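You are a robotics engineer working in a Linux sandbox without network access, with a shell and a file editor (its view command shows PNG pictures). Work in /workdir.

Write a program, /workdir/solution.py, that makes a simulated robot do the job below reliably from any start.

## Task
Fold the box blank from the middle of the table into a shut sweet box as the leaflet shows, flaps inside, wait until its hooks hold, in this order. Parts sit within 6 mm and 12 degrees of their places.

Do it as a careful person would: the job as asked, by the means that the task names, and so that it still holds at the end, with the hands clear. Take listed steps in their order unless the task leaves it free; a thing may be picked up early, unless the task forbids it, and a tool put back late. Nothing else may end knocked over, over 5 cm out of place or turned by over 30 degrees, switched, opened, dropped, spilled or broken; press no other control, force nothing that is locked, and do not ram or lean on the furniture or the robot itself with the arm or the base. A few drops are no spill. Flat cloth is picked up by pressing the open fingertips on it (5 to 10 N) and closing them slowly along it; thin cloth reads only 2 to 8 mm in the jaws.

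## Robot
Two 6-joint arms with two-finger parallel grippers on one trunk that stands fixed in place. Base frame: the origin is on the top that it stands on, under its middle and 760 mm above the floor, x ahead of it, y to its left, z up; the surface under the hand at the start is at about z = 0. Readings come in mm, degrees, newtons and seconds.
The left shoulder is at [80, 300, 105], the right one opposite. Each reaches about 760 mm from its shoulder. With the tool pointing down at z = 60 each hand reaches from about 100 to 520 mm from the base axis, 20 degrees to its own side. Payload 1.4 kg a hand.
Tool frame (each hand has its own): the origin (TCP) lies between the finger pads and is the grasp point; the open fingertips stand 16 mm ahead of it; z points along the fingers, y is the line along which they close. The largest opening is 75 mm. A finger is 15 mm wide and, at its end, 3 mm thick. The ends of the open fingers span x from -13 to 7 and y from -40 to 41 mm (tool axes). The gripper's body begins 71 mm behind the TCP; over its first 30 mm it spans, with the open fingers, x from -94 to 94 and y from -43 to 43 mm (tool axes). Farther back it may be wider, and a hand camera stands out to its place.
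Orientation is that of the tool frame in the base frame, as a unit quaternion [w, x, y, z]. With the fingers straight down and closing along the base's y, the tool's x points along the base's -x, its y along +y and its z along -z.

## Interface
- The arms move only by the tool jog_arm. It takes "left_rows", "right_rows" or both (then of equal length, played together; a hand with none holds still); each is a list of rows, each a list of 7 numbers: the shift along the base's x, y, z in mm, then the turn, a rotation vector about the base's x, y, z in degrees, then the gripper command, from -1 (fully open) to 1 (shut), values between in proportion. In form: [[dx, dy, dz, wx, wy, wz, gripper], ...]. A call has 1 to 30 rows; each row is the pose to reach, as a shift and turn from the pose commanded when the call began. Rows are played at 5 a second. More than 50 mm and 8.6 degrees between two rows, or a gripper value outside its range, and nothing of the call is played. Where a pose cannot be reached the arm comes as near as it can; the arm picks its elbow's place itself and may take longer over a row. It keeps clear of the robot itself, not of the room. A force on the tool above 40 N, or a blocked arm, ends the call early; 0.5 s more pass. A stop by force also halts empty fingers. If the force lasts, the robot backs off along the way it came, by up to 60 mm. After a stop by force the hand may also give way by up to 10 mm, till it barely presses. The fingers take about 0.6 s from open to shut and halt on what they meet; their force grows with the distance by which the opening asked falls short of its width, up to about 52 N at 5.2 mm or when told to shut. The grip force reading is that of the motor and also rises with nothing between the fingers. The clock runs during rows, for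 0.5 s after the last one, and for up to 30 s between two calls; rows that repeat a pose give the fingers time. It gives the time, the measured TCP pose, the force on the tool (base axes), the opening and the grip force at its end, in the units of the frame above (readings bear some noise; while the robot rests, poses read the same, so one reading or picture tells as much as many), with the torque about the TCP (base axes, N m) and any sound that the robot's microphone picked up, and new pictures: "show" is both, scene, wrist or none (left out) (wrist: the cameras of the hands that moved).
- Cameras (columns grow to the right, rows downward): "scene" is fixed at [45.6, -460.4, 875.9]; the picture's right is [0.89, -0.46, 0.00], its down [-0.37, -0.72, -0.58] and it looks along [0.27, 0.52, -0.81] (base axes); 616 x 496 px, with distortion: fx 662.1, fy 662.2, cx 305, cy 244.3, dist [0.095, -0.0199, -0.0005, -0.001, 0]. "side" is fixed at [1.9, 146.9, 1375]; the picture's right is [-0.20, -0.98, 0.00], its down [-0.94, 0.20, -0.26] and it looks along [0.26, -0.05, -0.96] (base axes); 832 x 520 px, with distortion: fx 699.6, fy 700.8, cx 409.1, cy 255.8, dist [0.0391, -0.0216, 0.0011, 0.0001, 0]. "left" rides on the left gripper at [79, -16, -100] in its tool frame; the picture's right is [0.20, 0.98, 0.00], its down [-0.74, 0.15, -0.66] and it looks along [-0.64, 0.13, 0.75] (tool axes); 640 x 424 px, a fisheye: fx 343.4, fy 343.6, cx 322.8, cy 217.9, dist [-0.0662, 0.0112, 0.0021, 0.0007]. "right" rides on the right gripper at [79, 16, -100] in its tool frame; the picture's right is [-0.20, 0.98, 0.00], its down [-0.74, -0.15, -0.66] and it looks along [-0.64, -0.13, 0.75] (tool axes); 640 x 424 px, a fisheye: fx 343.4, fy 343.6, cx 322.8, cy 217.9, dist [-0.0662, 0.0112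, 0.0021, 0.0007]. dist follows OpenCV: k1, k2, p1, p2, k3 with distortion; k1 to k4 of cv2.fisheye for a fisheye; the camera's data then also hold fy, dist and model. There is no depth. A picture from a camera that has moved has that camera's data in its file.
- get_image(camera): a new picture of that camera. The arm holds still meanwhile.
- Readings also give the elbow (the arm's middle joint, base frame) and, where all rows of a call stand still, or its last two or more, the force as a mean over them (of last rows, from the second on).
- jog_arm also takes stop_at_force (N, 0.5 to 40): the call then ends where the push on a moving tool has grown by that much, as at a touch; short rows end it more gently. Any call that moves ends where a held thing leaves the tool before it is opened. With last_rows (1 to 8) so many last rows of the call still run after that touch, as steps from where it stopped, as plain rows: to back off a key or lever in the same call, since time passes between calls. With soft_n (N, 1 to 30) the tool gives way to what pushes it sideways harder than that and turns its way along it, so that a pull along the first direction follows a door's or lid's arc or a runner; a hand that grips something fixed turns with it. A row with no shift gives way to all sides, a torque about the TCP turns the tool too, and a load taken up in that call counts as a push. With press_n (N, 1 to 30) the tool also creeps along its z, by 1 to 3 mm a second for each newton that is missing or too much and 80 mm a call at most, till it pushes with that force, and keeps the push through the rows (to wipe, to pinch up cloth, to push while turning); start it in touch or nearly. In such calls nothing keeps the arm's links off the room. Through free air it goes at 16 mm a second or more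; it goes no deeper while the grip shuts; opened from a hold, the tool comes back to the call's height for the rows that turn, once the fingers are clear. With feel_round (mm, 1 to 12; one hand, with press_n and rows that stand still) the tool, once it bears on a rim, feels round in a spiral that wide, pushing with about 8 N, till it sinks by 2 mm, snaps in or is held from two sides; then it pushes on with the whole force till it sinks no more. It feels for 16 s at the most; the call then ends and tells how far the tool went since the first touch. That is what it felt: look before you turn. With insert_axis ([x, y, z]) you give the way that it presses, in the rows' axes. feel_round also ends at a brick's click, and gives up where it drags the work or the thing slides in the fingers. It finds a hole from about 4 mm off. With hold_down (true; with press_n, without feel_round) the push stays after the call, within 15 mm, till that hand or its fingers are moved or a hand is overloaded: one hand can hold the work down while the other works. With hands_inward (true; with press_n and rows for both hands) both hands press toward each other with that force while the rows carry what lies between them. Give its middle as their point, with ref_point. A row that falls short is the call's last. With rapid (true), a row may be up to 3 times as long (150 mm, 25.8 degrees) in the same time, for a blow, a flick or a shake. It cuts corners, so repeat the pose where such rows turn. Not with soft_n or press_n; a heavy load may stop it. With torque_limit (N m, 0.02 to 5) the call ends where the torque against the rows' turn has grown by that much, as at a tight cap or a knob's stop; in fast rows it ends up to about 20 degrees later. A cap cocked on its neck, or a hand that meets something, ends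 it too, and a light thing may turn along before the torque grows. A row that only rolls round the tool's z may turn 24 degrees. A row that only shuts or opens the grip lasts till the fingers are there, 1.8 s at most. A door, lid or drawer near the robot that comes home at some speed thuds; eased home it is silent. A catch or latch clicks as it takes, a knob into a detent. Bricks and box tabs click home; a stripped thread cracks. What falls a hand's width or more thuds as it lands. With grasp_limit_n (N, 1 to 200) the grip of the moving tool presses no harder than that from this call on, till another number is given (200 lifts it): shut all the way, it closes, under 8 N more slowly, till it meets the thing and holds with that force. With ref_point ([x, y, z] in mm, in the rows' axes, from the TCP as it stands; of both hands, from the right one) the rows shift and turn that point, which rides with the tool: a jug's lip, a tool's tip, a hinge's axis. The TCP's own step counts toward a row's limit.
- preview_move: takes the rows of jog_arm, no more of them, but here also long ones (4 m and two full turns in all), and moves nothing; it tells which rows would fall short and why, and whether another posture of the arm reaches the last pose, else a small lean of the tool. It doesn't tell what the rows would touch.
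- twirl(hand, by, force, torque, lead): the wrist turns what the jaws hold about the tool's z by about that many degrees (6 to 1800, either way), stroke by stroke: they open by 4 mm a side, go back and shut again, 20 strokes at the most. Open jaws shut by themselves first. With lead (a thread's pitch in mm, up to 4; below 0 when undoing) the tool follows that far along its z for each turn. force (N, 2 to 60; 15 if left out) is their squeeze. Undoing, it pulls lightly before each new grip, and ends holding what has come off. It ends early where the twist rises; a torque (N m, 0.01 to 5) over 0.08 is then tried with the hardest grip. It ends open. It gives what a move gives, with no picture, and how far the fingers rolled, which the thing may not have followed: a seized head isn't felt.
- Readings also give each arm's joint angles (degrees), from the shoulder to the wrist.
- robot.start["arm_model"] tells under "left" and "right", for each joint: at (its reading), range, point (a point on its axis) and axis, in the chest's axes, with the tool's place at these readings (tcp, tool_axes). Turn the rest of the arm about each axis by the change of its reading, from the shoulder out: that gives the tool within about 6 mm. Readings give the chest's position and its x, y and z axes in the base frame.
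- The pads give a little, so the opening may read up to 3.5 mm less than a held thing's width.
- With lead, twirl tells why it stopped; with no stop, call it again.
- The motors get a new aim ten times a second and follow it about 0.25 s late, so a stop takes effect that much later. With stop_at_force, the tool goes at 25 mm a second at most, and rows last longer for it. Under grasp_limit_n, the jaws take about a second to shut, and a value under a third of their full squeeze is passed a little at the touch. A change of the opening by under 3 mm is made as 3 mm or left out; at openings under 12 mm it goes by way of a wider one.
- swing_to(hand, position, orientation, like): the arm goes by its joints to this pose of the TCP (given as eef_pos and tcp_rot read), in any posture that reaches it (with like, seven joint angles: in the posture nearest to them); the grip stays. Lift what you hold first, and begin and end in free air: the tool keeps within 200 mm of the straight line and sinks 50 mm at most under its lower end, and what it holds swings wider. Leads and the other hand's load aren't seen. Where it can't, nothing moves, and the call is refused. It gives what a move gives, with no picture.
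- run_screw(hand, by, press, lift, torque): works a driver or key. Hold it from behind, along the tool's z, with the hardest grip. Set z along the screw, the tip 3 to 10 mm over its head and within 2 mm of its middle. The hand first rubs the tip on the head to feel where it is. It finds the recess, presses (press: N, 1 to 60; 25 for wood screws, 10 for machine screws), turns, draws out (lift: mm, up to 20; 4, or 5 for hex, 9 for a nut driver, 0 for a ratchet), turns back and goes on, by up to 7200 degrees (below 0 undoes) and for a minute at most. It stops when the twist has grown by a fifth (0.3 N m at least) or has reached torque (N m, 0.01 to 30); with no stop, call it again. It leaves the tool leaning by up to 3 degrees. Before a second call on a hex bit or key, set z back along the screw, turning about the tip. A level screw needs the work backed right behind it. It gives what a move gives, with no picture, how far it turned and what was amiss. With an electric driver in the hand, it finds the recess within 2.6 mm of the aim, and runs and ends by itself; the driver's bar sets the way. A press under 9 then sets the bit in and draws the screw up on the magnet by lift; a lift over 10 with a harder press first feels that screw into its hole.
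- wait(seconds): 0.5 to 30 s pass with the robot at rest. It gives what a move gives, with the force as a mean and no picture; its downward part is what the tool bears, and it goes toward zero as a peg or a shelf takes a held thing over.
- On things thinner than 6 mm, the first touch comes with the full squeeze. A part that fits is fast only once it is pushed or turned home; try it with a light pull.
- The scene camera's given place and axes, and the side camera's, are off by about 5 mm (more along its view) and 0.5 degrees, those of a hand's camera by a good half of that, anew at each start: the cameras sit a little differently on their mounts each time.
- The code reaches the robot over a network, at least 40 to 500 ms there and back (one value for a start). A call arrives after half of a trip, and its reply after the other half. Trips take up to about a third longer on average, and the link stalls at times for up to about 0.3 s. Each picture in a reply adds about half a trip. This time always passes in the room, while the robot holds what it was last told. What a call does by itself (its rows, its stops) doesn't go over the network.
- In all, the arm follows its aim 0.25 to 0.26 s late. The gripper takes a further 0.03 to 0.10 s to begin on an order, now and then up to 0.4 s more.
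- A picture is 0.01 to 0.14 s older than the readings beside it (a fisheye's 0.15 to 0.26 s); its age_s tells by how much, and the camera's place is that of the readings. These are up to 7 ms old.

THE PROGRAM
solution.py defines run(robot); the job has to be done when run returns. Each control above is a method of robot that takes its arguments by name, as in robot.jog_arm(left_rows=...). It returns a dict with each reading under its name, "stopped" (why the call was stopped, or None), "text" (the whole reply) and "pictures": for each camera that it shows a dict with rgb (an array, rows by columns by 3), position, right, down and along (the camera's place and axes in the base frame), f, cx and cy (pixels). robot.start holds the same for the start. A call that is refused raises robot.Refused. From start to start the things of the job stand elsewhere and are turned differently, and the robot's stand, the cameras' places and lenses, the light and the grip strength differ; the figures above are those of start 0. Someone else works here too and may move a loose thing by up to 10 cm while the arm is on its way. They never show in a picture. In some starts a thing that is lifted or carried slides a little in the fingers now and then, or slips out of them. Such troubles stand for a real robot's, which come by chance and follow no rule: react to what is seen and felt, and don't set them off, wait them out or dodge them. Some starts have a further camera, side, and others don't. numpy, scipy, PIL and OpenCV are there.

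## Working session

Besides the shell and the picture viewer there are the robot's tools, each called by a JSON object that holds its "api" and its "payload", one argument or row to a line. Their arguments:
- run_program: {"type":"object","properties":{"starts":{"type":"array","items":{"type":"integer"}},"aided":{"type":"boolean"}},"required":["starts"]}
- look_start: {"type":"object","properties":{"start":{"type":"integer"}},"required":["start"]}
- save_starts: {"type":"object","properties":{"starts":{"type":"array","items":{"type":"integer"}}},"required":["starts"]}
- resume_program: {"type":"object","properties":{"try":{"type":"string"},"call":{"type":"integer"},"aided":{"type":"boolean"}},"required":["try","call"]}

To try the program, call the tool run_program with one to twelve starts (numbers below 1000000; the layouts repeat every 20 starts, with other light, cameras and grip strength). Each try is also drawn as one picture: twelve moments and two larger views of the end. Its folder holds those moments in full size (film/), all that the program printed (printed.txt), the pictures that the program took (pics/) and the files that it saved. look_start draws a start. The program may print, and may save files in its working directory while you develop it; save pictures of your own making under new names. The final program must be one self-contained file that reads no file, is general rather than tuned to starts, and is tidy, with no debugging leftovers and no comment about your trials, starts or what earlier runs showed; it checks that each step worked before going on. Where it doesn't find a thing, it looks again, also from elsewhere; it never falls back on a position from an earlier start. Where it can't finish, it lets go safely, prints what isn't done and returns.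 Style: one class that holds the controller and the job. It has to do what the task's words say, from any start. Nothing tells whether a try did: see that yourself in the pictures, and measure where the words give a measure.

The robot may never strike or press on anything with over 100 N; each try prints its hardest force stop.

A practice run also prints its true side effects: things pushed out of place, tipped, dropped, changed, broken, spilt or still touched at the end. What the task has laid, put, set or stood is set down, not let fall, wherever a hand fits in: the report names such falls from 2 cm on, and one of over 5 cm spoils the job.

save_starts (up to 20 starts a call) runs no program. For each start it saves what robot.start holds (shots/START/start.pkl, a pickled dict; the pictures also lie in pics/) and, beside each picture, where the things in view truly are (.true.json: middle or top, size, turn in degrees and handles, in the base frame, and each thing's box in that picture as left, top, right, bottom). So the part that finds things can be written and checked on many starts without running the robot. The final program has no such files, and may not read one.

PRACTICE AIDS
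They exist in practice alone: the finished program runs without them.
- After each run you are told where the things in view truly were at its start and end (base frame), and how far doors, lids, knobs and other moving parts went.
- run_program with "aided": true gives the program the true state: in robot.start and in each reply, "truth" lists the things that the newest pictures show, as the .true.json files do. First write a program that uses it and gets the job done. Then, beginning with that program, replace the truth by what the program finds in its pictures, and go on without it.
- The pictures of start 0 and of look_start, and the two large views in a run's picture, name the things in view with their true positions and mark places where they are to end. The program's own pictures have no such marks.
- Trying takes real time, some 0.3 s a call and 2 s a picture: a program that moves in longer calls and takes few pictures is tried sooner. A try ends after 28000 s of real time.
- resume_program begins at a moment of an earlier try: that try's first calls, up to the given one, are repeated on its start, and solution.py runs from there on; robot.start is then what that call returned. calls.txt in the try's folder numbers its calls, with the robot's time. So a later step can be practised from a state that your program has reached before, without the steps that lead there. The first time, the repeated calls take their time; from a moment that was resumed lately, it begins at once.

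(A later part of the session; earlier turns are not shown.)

```bash
cd /workdir; ls; ls dev tmp | head -100; cmp solution.py dev/sol_v7.py && echo "solution = v7"; wc -l dev/sol.py dev/sol_v7.py
```

```text
dev
pics
runs
shots
solution.py
start0
tmp
dev:
__pycache__
again.py
core.py
core_v1.py
ctl.py
data.py
fb.py
full.py
geo.py
harness.py
inject.py
job.py
job_v1.py
kin.py
model0.py
mont.py
part.py
replay.py
sol.py
sol_v1.py
sol_v2.py
sol_v3.py
sol_v4.py
sol_v5.py
sol_v6.py
sol_v7.py
track.py
viz.py

tmp:
a.txt
a1.txt
a2.txt
again_052_start47286
again_052_start61930
b.txt
b1.pkl
b1.py
b2.py
blank.png
blank2.png
cal1.py
cal2.py
cal3.py
carry.py
chk.sh
cl.py
cmp.py
col.pkl
col.py
d2.py
det.py
dry.py
dry.txt
e1
e1.pkl
e2
e2.pkl
e3.pkl
ends.py
ev.py
ev2.py
ev2s.py
ev3.py
ev3s.py
f1.py
f2.py
f2h.py
f3.py
f4.py
f5.py
f6.py
frames.pkl
g.py
leaf.png
lg.sh
m.png
m1.png
m2.png
ovl.py
pin.py
pp.py
probe1.py
probe2.py
probe3.py
prof.py
r1.py
rect.py
rt.py
rt2.py
scenes0.png
scenes1.png
sheet.py
show.py
sp.png
sp.py
sp2.py
sp3.py
sp4.py
solution = v7
  1309 dev/sol.py
  1240 dev/sol_v7.py
  2549 total
```

```bash
cd /workdir; sed -n 1,520p dev/sol.py
```

```text
"""Folds a sweet box from its blank with two arms.

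A jointed model of the blank is fitted to the edges in the hand cameras' pictures, together with the
errors of both arms. Every fold is planned on that model and measured afterwards. When a step fails,
the robot lets go, finds the box again and goes on from the first step whose result is missing.
"""
import contextlib
import itertools
from functools import partial

import cv2
import numpy as np
from scipy.sparse.csgraph import dijkstra
from scipy.spatial import KDTree
from scipy.spatial.transform import Rotation

# ---------------------------------------------------------------- geometry


def unit(v):
    v = np.asarray(v, float)
    return v / np.linalg.norm(v)


def rot(v):
    """Rotation matrix of a rotation vector in degrees."""
    return cv2.Rodrigues(np.radians(np.asarray(v, float)))[0]


def rotvec(R):
    return Rotation.from_matrix(R).as_rotvec(degrees=True)


def frame(R=np.eye(3), p=(0, 0, 0)):
    T = np.eye(4)
    T[:3, :3], T[:3, 3] = R, p
    return T


def tool_frame(tip, z, x):
    """The frame at tip whose fingers point along z and whose camera side faces about x."""
    z, y = unit(z), unit(np.cross(z, x))
    return frame(np.column_stack([np.cross(y, z), y, z]), tip)


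def turn_about(point, v):
    R = rot(v)
    return frame(R, point - R @ point)


def inv(T):
    return frame(T[:3, :3].T, -T[:3, :3].T @ T[:3, 3])


def carry(T, X):
    return np.asarray(X, float) @ T[:3, :3].T + T[:3, 3]


def back_off(T, distance):
    return T @ frame(p=[0, 0, -distance])


def raised(T, height):
    return frame(p=[0, 0, height]) @ T


def on_table(yaw, x, y):
    return frame(rot([0, 0, yaw]), [x, y, 0])


def filled(points):
    """The points of a convex body and points on the lines between them."""
    points, f = points[::1 + len(points) // 30], np.linspace(0, 0.5, 3)[:, None, None, None]
    return (f * points[:, None] + (1 - f) * points[None]).reshape(-1, 3)


def squared_up(M):
    U, _, V = np.linalg.svd(M)
    return U @ V


def twist(axis, point):
    """Motion of one degree about a line, as (rotation, shift of the origin)."""
    return np.radians(np.r_[axis, np.cross(point, axis)])


def shift(axis):
    return np.r_[0, 0, 0, axis]


def sin(a):
    return np.sin(np.radians(a))


def cos(a):
    return np.cos(np.radians(a))


def project(cam, X):
    """Points in camera axes to pixels."""
    k, x, y, z = cam['dist'], X[..., 0], X[..., 1], X[..., 2]
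    if cam['model'] == 'fisheye':
        r = np.hypot(x, y) + 1e-9
        t = np.arctan2(r, z)
        s = t * np.polyval([k[3], k[2], k[1], k[0], 1], t * t) / r
    else:
        z = np.maximum(z, 1)
        s = np.polyval([k[1], k[0], 1], np.minimum((x * x + y * y) / z ** 2, 1)) / z
    return np.stack([cam['f'] * x * s + cam['cx'], cam['fy'] * y * s + cam['cy']], -1)


def rays(cam, px):
    """Pixels to directions in camera axes."""
    k = cam['dist']
    a, b = (px[..., 0] - cam['cx']) / cam['f'], (px[..., 1] - cam['cy']) / cam['fy']
    d = t = np.hypot(a, b) + 1e-9
    fisheye = cam['model'] == 'fisheye'
    for _ in range(8):
        t = d / np.polyval([k[3], k[2], k[1], k[0], 1] if fisheye else [k[1], k[0], 1], t * t)
    t = t if fisheye else np.arctan(t)
    return np.stack([a / d * np.sin(t), b / d * np.sin(t), np.cos(t)], -1)


def sample(image, px, how=cv2.INTER_LINEAR):
    return cv2.remap(image, px[..., 0].astype(np.float32), px[..., 1].astype(np.float32), how)


# ---------------------------------------------------------------- the blank
# Box axes: u along the floor, v toward the lid, z up. The end at +u is "R", that at -u is "L".
# A panel is (parent, point on its crease, outward direction, outline) on the flat blank.

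def blank_panels():
    ear = [(113 + 11 * cos(a), 87 + 11 * sin(a)) for a in np.linspace(-45, 130, 7)]
    hook = [(90.3, 55.3), (130.5, 57), (130.5, 63.5), (117.5, 76), *ear, (103, 93.5), (90.3, 104)]

    def strip(u, v0, v1):
        return [(-u, v0), (u, v0), (u, v1), (-u, v1)]

    panels = {'floor': (None, (0, 0), (0, 1), strip(89, -54, 54)),
              'front': ('floor', (0, -54), (0, -1), strip(90.3, -54, -104)),
              'back': ('floor', (0, 54), (0, 1), strip(90.3, 54, 104.3)),
              'lid': ('back', (0, 104.3), (0, 1), strip(87, 104.3, 210.3)),
              'tuck': ('lid', (0, 210.3), (0, 1), strip(85.5, 210.3, 240))}
    at_each_end = {'end': ('floor', [(89, -53), (138, -53), (138, 53), (89, 53)]),
                   'fhook': ('front', [(u, -v) for u, v in hook]),
                   'bhook': ('back', hook),
                   'side': ('lid', [(87, 106), (124, 114.5), (124, 201.5), (87, 209.5)]),
                   'corner': ('tuck', [(85.5, 211), (125.5, 218), (125.5, 238), (85.5, 240)])}
    for end, s in (('R', 1), ('L', -1)):
        for name, (parent, outline) in at_each_end.items():
            panels[name + end] = (parent, (s * outline[0][0], 0), (s, 0), [(s * u, v) for u, v in outline])
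    return panels


PANELS = blank_panels()
PANEL = {name: i for i, name in enumerate(PANELS)}
PARENT = [PANEL.get(p[0], -1) for p in PANELS.values()]
HINGE = np.array([[*p[1], 0] for p in PANELS.values()], float)
AXIS = np.array([[p[2][1], -p[2][0], 0] for p in PANELS.values()], float)
OUTLINE = [np.array(p[3], float) for p in PANELS.values()]
CARRIED_BY = np.zeros((len(PANELS), len(PANELS)), bool)
for _i in range(1, len(PANELS)):
    CARRIED_BY[_i] = CARRIED_BY[PARENT[_i]] | (np.arange(len(PANELS)) == _i)
RIM, CREASE, SLIT = range(3)


def edge_points(step=4.0):
    """Points on all edges of the flat blank: panel, kind, place, tangent, inward direction."""
    rows = []

    def add(i, a, b, kind, inward):
        count, t = max(1, round(np.linalg.norm(b - a) / step)), unit(b - a)
        for f in (np.arange(count) + 0.5) / count:
            rows.append([i, kind, *(a + f * (b - a)), 0, *t, 0, -inward * t[1], inward * t[0], 0])

    for i, P in enumerate(OUTLINE):
        Q = np.roll(P, -1, 0)
        inward = np.sign((P[:, 0] * Q[:, 1] - P[:, 1] * Q[:, 0]).sum())
        for a, b in zip(P, Q):
            on = [j for j in range(1, len(PANELS))
                  if abs(np.cross(np.c_[[a, b], [0, 0]] - HINGE[j], AXIS[j])).max() < 0.1]
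            if not any(PARENT[j] == i for j in on):
                add(i, a, b, CREASE if i in on else RIM, inward)
    for (end, s), t in itertools.product((('R', 1), ('L', -1)), (1, -1)):
        add(PANEL['end' + end], np.array([110 * s, 27 * t]), np.array([128 * s, 41.7 * t]), SLIT, 1)
    r = np.array(rows)
    return r[:, 0].astype(int), r[:, 1].astype(int), r[:, 2:5], r[:, 5:8], r[:, 8:11]


EDGE_PANEL, EDGE_KIND, EDGE_PLACE, EDGE_TANGENT, EDGE_INWARD = edge_points()
GRID = [np.vstack([EDGE_PLACE[EDGE_PANEL == i][::2] * f + np.r_[P.mean(0), 0] * (1 - f) for f in (1, 0.7, 0.4)])
        for i, P in enumerate(OUTLINE)]
BORDER = [np.vstack([np.linspace([*a, 0], [*b, 0], 1 + int(np.linalg.norm(b - a) / 25), endpoint=False)
                     for a, b in zip(P, np.roll(P, -1, 0))]) for P in OUTLINE]
SPAN = np.array([dict(lid=(-30, 93), tuck=(15, 100)).get(name, (-8, 96)) for name in PANELS])


def panel_frames(box, angles):
    T = [box]
    for i in range(1, len(PANELS)):
        T.append(T[PARENT[i]] @ turn_about(HINGE[i], AXIS[i] * angles[i]))
    return np.array(T)


def on_lid(u, along, depth, lid):
    """Box axes of a point so far along the lid from its hinge and so deep under it."""
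    return np.array([u, 54 - along * sin(lid) - depth * cos(lid), 51.5 + along * cos(lid) - depth * sin(lid)])


def first_hit(T, D):
    """How far the rays D go to the nearest panel (frames T in camera axes); inf for a miss."""
    best = np.full(len(D), np.inf)
    for F, a in zip(T, OUTLINE):
        o, d = -F[:3, 3] @ F[:3, :3], D @ F[:3, :3]
        t = -o[2] / np.where(abs(d[:, 2]) < 1e-9, 1e-9, d[:, 2])
        p = o[:2] + t[:, None] * d[:, :2]
        k = np.flatnonzero((t > 0) & (t < best) & (p > a.min(0)).all(1) & (p < a.max(0)).all(1))
        b, x, y = np.roll(a, -1, 0), p[k, :1], p[k, 1:]
        crossing = a[:, 0] + (y - a[:, 1]) * (b[:, 0] - a[:, 0]) / (b[:, 1] - a[:, 1] + 1e-9)
        k = k[(((a[:, 1] > y) != (b[:, 1] > y)) & (x < crossing)).sum(1) % 2 == 1]
        best[k] = t[k]
    return best


# ---------------------------------------------------------------- the robot

HANDS = ('left', 'right')
SIDE = {'left': -1, 'right': 1}
END = {'left': 'L', 'right': 'R'}
OTHER = {'left': 'right', 'right': 'left'}
HOME = np.array([-90.0, 270, -15])  # yaw, x and y at which both hands reach all creases
FAR = 520  # the leaflet and the finished boxes stand beyond this x
UPRIGHT = 10  # the lid's angle up to which the side flaps clear the end walls
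HOOKED, FLAPS_IN = 3, 7  # so many steps are done when all hooks hold, and when the side flaps are in
ATTEMPTS = 10
JOINTS = [0, 1, 3, 4, 5, 6]
TIP = frame(p=(0, 0, 16))
OPEN = 75.0
TUCK_GRIP = 'tuck', tool_frame([42, 224, 0], [-sin(55), -cos(55), 0], [cos(55), -sin(55), 0])
BALL = np.array([unit(v) for v in itertools.product((-1, 0, 1), repeat=3) if any(v)])


def hand_hulls(width):
    """Convex parts of a hand, in the frame of its fingertips."""
    hulls = []
    for s in (1, -1):
        cuts = [[[x, s * (width / 2 + y), -back]
                 for x, y in ((7, 0), (7, thick), (7 - wide, 0), (7 - wide, 0.6 * thick))]
                for back, wide, thick in ((0, 10, 1.7), (27, 34, 6.5), (50, 61, 16), (67, 98, 23), (88, 101, 23))]
        hulls += [np.array(a + b) for a, b in zip(cuts, cuts[1:])]
    return hulls + [np.array(list(itertools.product((-94, 10), (-45, 45), (-76, -116))), float)]


class Halt(Exception):
    """A step could not be done."""


class FellShort(Halt):
    """An arm would not go all of its way."""


# The estimated state: the box's tilts, yaw and place; its crease angles; for each arm its joint offsets,
# the shift and tilt of its base and the mount of its camera.
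ANGLES = slice(6, 21)
ARM = {'left': 21, 'right': 38}
MOUNT = {'left': 32, 'right': 49}
STATE = 55
CARD_Z = 1.2


class BoxFolder:
    def __init__(self, robot):
        self.robot = robot
        self.now = dict(robot.start)
        self.model = {}
        for hand in HANDS:
            m, chest = robot.start['arm_model'][hand], np.array(robot.start['chest position'])
            self.model[hand] = dict(
                at=np.array(m['at'])[JOINTS], range=np.array(m['range'])[JOINTS],
                point=np.array(m['point'])[JOINTS] + chest, axis=np.array([unit(m['axis'][j]) for j in JOINTS]),
                tool=frame(squared_up(np.array(m['tool_axes']).T), np.array(m['tcp']) + chest) @ TIP)
        self.aim = {hand: self.joints(hand) for hand in HANDS}
        self.width = {hand: OPEN for hand in HANDS}
        self.done = 0
        self.seen = False
        self.views = []
        self.prior = None
        self.x = np.zeros(STATE)
        self.x[3:6] = 310, 0, CARD_Z
        self.x[ANGLES] = [0, 35, 0, 0, 30] + [30] * 10
        arm = [2.5] * 6 + [7, 7, 7, 1, 1] + [0.4] * 3 + [3, 3, 4]
        self.P = np.diag(np.array([0.2, 0.2, 5, 12, 12, 0.3, 1e-3] + [20] * 14 + arm + arm) ** 2)

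    # ------------------------------------------------------------ kinematics

    def chain(self, hand, q):
        """Fingertip frame, and a point and the direction of each joint's axis."""
        m, T, points, axes = self.model[hand], np.eye(4), [], []
        for point, axis, angle in zip(m['point'], m['axis'], q - m['at']):
            points.append(carry(T, point))
            axes.append(T[:3, :3] @ axis)
            T = T @ turn_about(point, axis * angle)
        return T @ m['tool'], np.array(points), np.array(axes)

    def joints(self, hand):
        return np.array(self.now[hand + '_joint angles'])[JOINTS]

    def read_pose(self, hand):
        w, *xyz = self.now[hand + '_tcp_rot']
        return frame(Rotation.from_quat([*xyz, w]).as_matrix(), self.now[hand + '_eef_pos']) @ TIP

    def true_chain(self, hand, q, x=None):
        """Like chain, for where the arm truly is at the readings q."""
        c = (self.x if x is None else x)[ARM[hand]:]
        base = frame(p=c[6:9]) @ turn_about(self.model[hand]['point'][0], [c[9], c[10], 0])
        T, points, axes = self.chain(hand, q + c[:6])
        return base @ T, carry(base, points), axes @ base[:3, :3].T

    def pose(self, hand):
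        return self.true_chain(hand, self.joints(hand))[0]

    def solve(self, hand, goal, seed=None):
        """Joint readings that truly bring the fingertips to goal; None if out of reach."""
        low, high = (self.model[hand]['range'] + [1.5, -1.5]).T
        toward = goal[:2, 3] - self.model[hand]['point'][0, :2]
        heading = np.degrees(np.arctan2(toward[1], toward[0]))
        for q in [seed] if seed is not None else [[-heading, 10, 80, 50, 90, r] for r in (0, 90, -90)]:
            for _ in range(40):
                T, points, axes = self.true_chain(hand, np.array(q, float))
                miss = np.r_[goal[:3, 3] - T[:3, 3], 150 * np.radians(rotvec(goal[:3, :3] @ T[:3, :3].T))]
                if abs(miss).max() < 0.03:
                    return np.array(q, float)
                J = np.vstack([np.cross(axes, T[:3, 3] - points).T, 150 * axes.T])
                step = np.degrees(np.linalg.solve(J.T @ J + 25 * np.eye(6), J.T @ miss))
                q = np.clip(q + step * min(1, 25 / abs(step).max()), low, high)
        return None

    # ------------------------------------------------------------ seeing

    @property
    def box(self):
        return self.box_frame(self.x)

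    @staticmethod
    def box_frame(x):
        return frame(rot([x[0], x[1], 0]) @ rot([0, 0, x[2]]), x[3:6])

    def angle(self, name):
        return self.x[ANGLES][PANEL[name]]

    def loosen(self, index, spread, value=None):
        """Forgets what is known of one number of the state."""
        self.views = []
        self.P[index, :] = self.P[:, index] = 0
        self.P[index, index] = spread ** 2
        if value is not None:
            self.x[index] = value

    def expect(self, spread, **angles):
        for name, value in angles.items():
            self.loosen(ANGLES.start + PANEL[name], spread, value)

    def disturb(self, slide, turn, lift=0.3, tilt=0.3):
        """The box may have moved by so much."""
        for i, spread in ((0, tilt), (1, tilt), (5, lift)):
            self.loosen(i, spread, CARD_Z if i == 5 else 0)
        self.P[[2, 3, 4], [2, 3, 4]] += np.array([turn, slide, slide]) ** 2

    def camera(self, view, x):
        """A view's camera frame in state x, and the motion that each number of the state gives it."""
        name, C, motion = view['name'], view['given'], np.zeros((STATE, 6))
        if name in HANDS:
            (T, points, axes), i = self.true_chain(name, view['q'], x), MOUNT[name]
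            C = T @ inv(view['read']) @ C @ frame(rot(x[i:i + 3]), x[i + 3:i + 6])
            motion[ARM[name]:i + 6] = ([twist(a, p) for a, p in zip(axes, points)] + [shift(e) for e in np.eye(3)]
                                       + [twist(e, points[0]) for e in np.eye(3)[:2]]
                                       + [twist(e, C[:3, 3]) for e in C[:3, :3].T] + [shift(e) for e in C[:3, :3].T])
        return C, motion

    def make_view(self, name, cam):
        """A picture's colours and brightness, its likeness to card, and where the robot does not hide it."""
        view = dict(name=name, cam=cam, given=frame(
            squared_up(np.column_stack([cam['right'], cam['down'], cam['along']])), cam['position']))
        if name in HANDS:
            view.update(q=self.joints(name), read=self.read_pose(name))
        rgb = cam['rgb'].astype(np.float32)
        red, green, blue = cv2.split(np.log(cv2.GaussianBlur(rgb, (0, 0), 1.1) + 10))
        glare = np.clip((np.exp(np.minimum(red, green)) - 245) / 15, 0, 1)
        view['card'] = np.clip(((red + green) / 2 - blue) / 0.28, 0.48 * glare, 1)
        view['colours'] = cv2.split(cv2.GaussianBlur(rgb, (0, 0), 0.8))
        view['light'] = np.log(cv2.GaussianBlur(rgb.mean(2), (0, 0), 0.9) + 10)
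        free = view['free'] = np.zeros(red.shape, np.uint8)
        free[3:-3, 3:-3] = 1
        if name in HANDS:
            free &= cv2.circle(np.zeros_like(free), (round(cam['cx']), round(cam['cy'])), 335, 1, -1)
        to_camera = inv(self.camera(view, self.x)[0])
        for hand in HANDS:
            for part in self.body(hand, self.joints(hand), self.now[hand + '_width'])[:9 if hand == name else None]:
                X = carry(to_camera, filled(part))
                X = X[X[:, 2] > 0.1 * np.linalg.norm(X, axis=1)]
                if len(X) > 2:
                    hull = cv2.convexHull(project(cam, X).round().astype(np.int32))
                    cv2.fillConvexPoly(free, hull, 0)
                    cv2.polylines(free, [hull], True, 0, 21 if name in HANDS else 9)
        view['evidence'] = np.clip(3 * view['card'] - 1.3, -1, 1) * free
        return view

    @staticmethod
    def edge_scores(view, T, reach, wanted=True):
        """For the edge points in sight: how much the picture looks like such an edge, across it."""
        cam, R = view['cam'], T[EDGE_PANEL, :3, :3]
        X = np.einsum('nij,nj->ni', R, EDGE_PLACE) + T[EDGE_PANEL, :3, 3]
        p = project(cam, X)
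        along = project(cam, X + np.einsum('nij,nj->ni', R, EDGE_TANGENT)) - p
        inward = project(cam, X + np.einsum('nij,nj->ni', R, EDGE_INWARD)) - p
        scale, far = np.linalg.norm(along, axis=1) + 1e-9, np.linalg.norm(X, axis=1)
        along /= scale[:, None]
        n = along[:, ::-1] * [-1, 1]
        n *= np.where((inward * n).sum(1) < 0, 1, -1)[:, None]
        k = np.flatnonzero(wanted & (X[:, 2] > 0.3 * far) & (scale > 0.25)
                           & (sample(view['free'], p[:, None], cv2.INTER_NEAREST)[:, 0] > 0))
        k = k[first_hit(T, X[k]) > 1 - 2.5 / far[k]]
        if len(k) < 2:
            return None
        X, p, n, along, scale, kind = X[k], p[k], n[k], along[k], scale[k], EDGE_KIND[k]
        within, beyond, farther = np.isfinite(first_hit(T, rays(cam, np.vstack(
            [p + n * o for o in (-3, 2.5, min(reach, 6) + 1)])))).reshape(3, -1)
        outline = within & ~beyond & ~farther & (kind != SLIT)
        fold = ~within & beyond & farther & (kind == CREASE)
        across = np.arange(-reach - 3, reach + 3.5)
        grid = (p[:, None, None] + n[:, None, None] * across[None, :, None, None]
                + (along * np.clip(1.4 * scale, 1, 3.5)[:, None])[:, None, None] * np.linspace(-1, 1, 5)[:, None])

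        def profile(image):
            a = sample(image, grid.reshape(len(k), -1, 2)).reshape(len(k), -1, 5).mean(2)
            return {d: a[:, 3 + d:len(across) - 3 + d] for d in range(-3, 4)}

        c, light, free = profile(view['card']), profile(view['light']), profile(view['free'])
        colours = [profile(colour) for colour in view['colours']]
        jump = np.sqrt(sum((a[-1] - a[1]) ** 2 for a in colours))
        jump /= np.maximum(cv2.dilate(jump, np.ones((1, 5))), sum(a[-3] + a[3] for a in colours) / 75 + 1.2)
        step = 5 * jump * np.clip((c[-2] + c[-3] - c[2] - c[3]) / 2, -0.7, 0.7)
        ridge = light[0] - (light[-2] + light[2] + light[-3] + light[3]) / 4
        sharp = abs(light[-1] - light[1])
        on_card = (np.minimum(c[-3], c[3]) > 0.25) & (within & beyond)[:, None]
        inner = np.choose(kind[:, None], [np.maximum(1.5 * ridge - 0.5 * sharp, sharp) / 0.04,
                                          np.maximum(2.2 * ridge - 0.5 * sharp, 0.8 * sharp) / 0.03, -ridge / 0.03])
        score = np.select([outline[:, None], fold[:, None], on_card], [step, -step, inner])
        score = np.maximum(score, 0) * (np.minimum(free[-3], free[3]) > 0.9)
        return dict(k=k, X=X, p=p, n=n, scale=scale, outline=outline | fold, inner=within & beyond, score=score)

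    def find_edges(self, view, T, reach):
        """Adds how far from its expected place each edge point is seen, and a weight."""
        m = self.edge_scores(view, T, reach)
        if m:
            S, across = m['score'], np.arange(-reach, reach + 0.5)
            peak = np.zeros(S.shape, bool)
            peak[:, 1:-1] = (S[:, 1:-1] >= S[:, :-2]) & (S[:, 1:-1] > S[:, 2:])
            j = (np.minimum(S, 2.5 + 0.1 * S) * peak * np.exp(-(across / reach) ** 2)).argmax(1)
            i, j = np.arange(len(S)), np.clip(j, 1, len(across) - 2)
            a, b, c = S[i, j - 1], S[i, j], S[i, j + 1]
            m['offset'] = across[j] + np.clip(0.5 * (a - c) / np.minimum(a - 2 * b + c, -1e-6), -0.5, 0.5)
            m['weight'] = (np.where(m['outline'], 1, 0.7 if reach <= 6 else 0.25)
                           * (peak[i, j] & (b > 1)) * np.minimum(m['scale'], 1))
        return m

    def linearise(self, views, x, reach):
        """Rows d(offset)/d(state, each camera's own wobble), offsets and weights."""
        panels = panel_frames(self.box_frame(x), x[ANGLES])
        box = ([twist(e, x[3:6]) for e in np.eye(3)] + [shift(e) for e in np.eye(3)]
               + [twist(F[:3, :3] @ a, carry(F, p)) for F, a, p in zip(panels, AXIS, HINGE)])
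        out = []
        for i, view in enumerate(views):
            C, motion = self.camera(view, x)
            pivot, own = carry(C, [0, 0, 130]), slice(STATE + 6 * i, STATE + 6 * i + 6)
            C = frame(p=x[own][3:]) @ turn_about(pivot, x[own][:3]) @ C
            m = view['edges'] = self.find_edges(view, inv(C) @ panels, reach)
            view['panels'] = inv(C) @ panels
            if not m:
                continue
            g = np.stack([((project(view['cam'], m['X'] + 0.01 * e) - m['p']) * m['n']).sum(1) / 0.01
                          for e in np.eye(3)], 1) @ C[:3, :3].T
            h = np.hstack([np.cross(carry(C, m['X']), g), g])
            J = np.zeros((len(h), len(x)))
            J[:, :STATE] = -h @ motion.T
            J[:, :ANGLES.stop] = h @ np.array(box).T
            J[:, ANGLES] *= CARRIED_BY[EDGE_PANEL[m['k']]]
            J[:, own] = -h @ np.array([twist(e, pivot) for e in np.eye(3)] + [shift(e) for e in np.eye(3)]).T
            out.append((J, m['offset'], m['weight']))
        return [np.concatenate(part) for part in zip(*out)]

    def fit(self, start, reaches):
        """The state that fits the views best, and its covariance."""
        views, wobble = self.views, np.zeros(6 * len(self.views))
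        prior, x = np.r_[self.prior[0], wobble], np.r_[start, wobble]
        known = np.diag(np.r_[np.zeros(STATE), np.tile([0.3] * 3 + [0.9] * 3, len(views)) ** -2.0])
        known[:STATE, :STATE] = np.linalg.inv(self.prior[1])
        for reach in reaches:
            rows = self.linearise(views, x, reach)
            if not rows:
                return self.prior
            (J, offset, weight), spread, step = rows, max(reach / 4, 1), np.zeros(len(x))
            for widen in (2.5, 1, 1, 1, 1, 1):
                w = weight / (1 + ((offset - J @ step) / (widen * spread)) ** 2) ** 2 / (2 * spread) ** 2
                H = J.T @ (J * w[:, None]) + known
                step = np.linalg.solve(H, J.T @ (w * offset) - known @ (x - prior))
            x += step
        self.linearise(views, x, 4)
        return x[:STATE], np.linalg.inv(H)[:STATE, :STATE]

    def likeness(self, view, T):
        """How well panels at the frames T (camera axes) explain a view: by what they cover, and by their edges."""
        cover = np.zeros_like(view['free'])
        for F, border in zip(T, BORDER):
            cv2.fillPoly(cover, [project(view['cam'], carry(F, border)).round().astype(np.int32)], 1)
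        merit = view['evidence'][cover > 0].sum() * 0.01 * (np.linalg.norm(T[0, :3, 3]) / 300) ** 2
        m = self.edge_scores(view, T, 2)
        if m:
            merit += ((np.clip(m['score'].max(1), 0, 2) - 0.8) * np.minimum(m['scale'], 1)
                      * np.where(m['outline'], 1, 0.5 * m['inner'])).sum()
```

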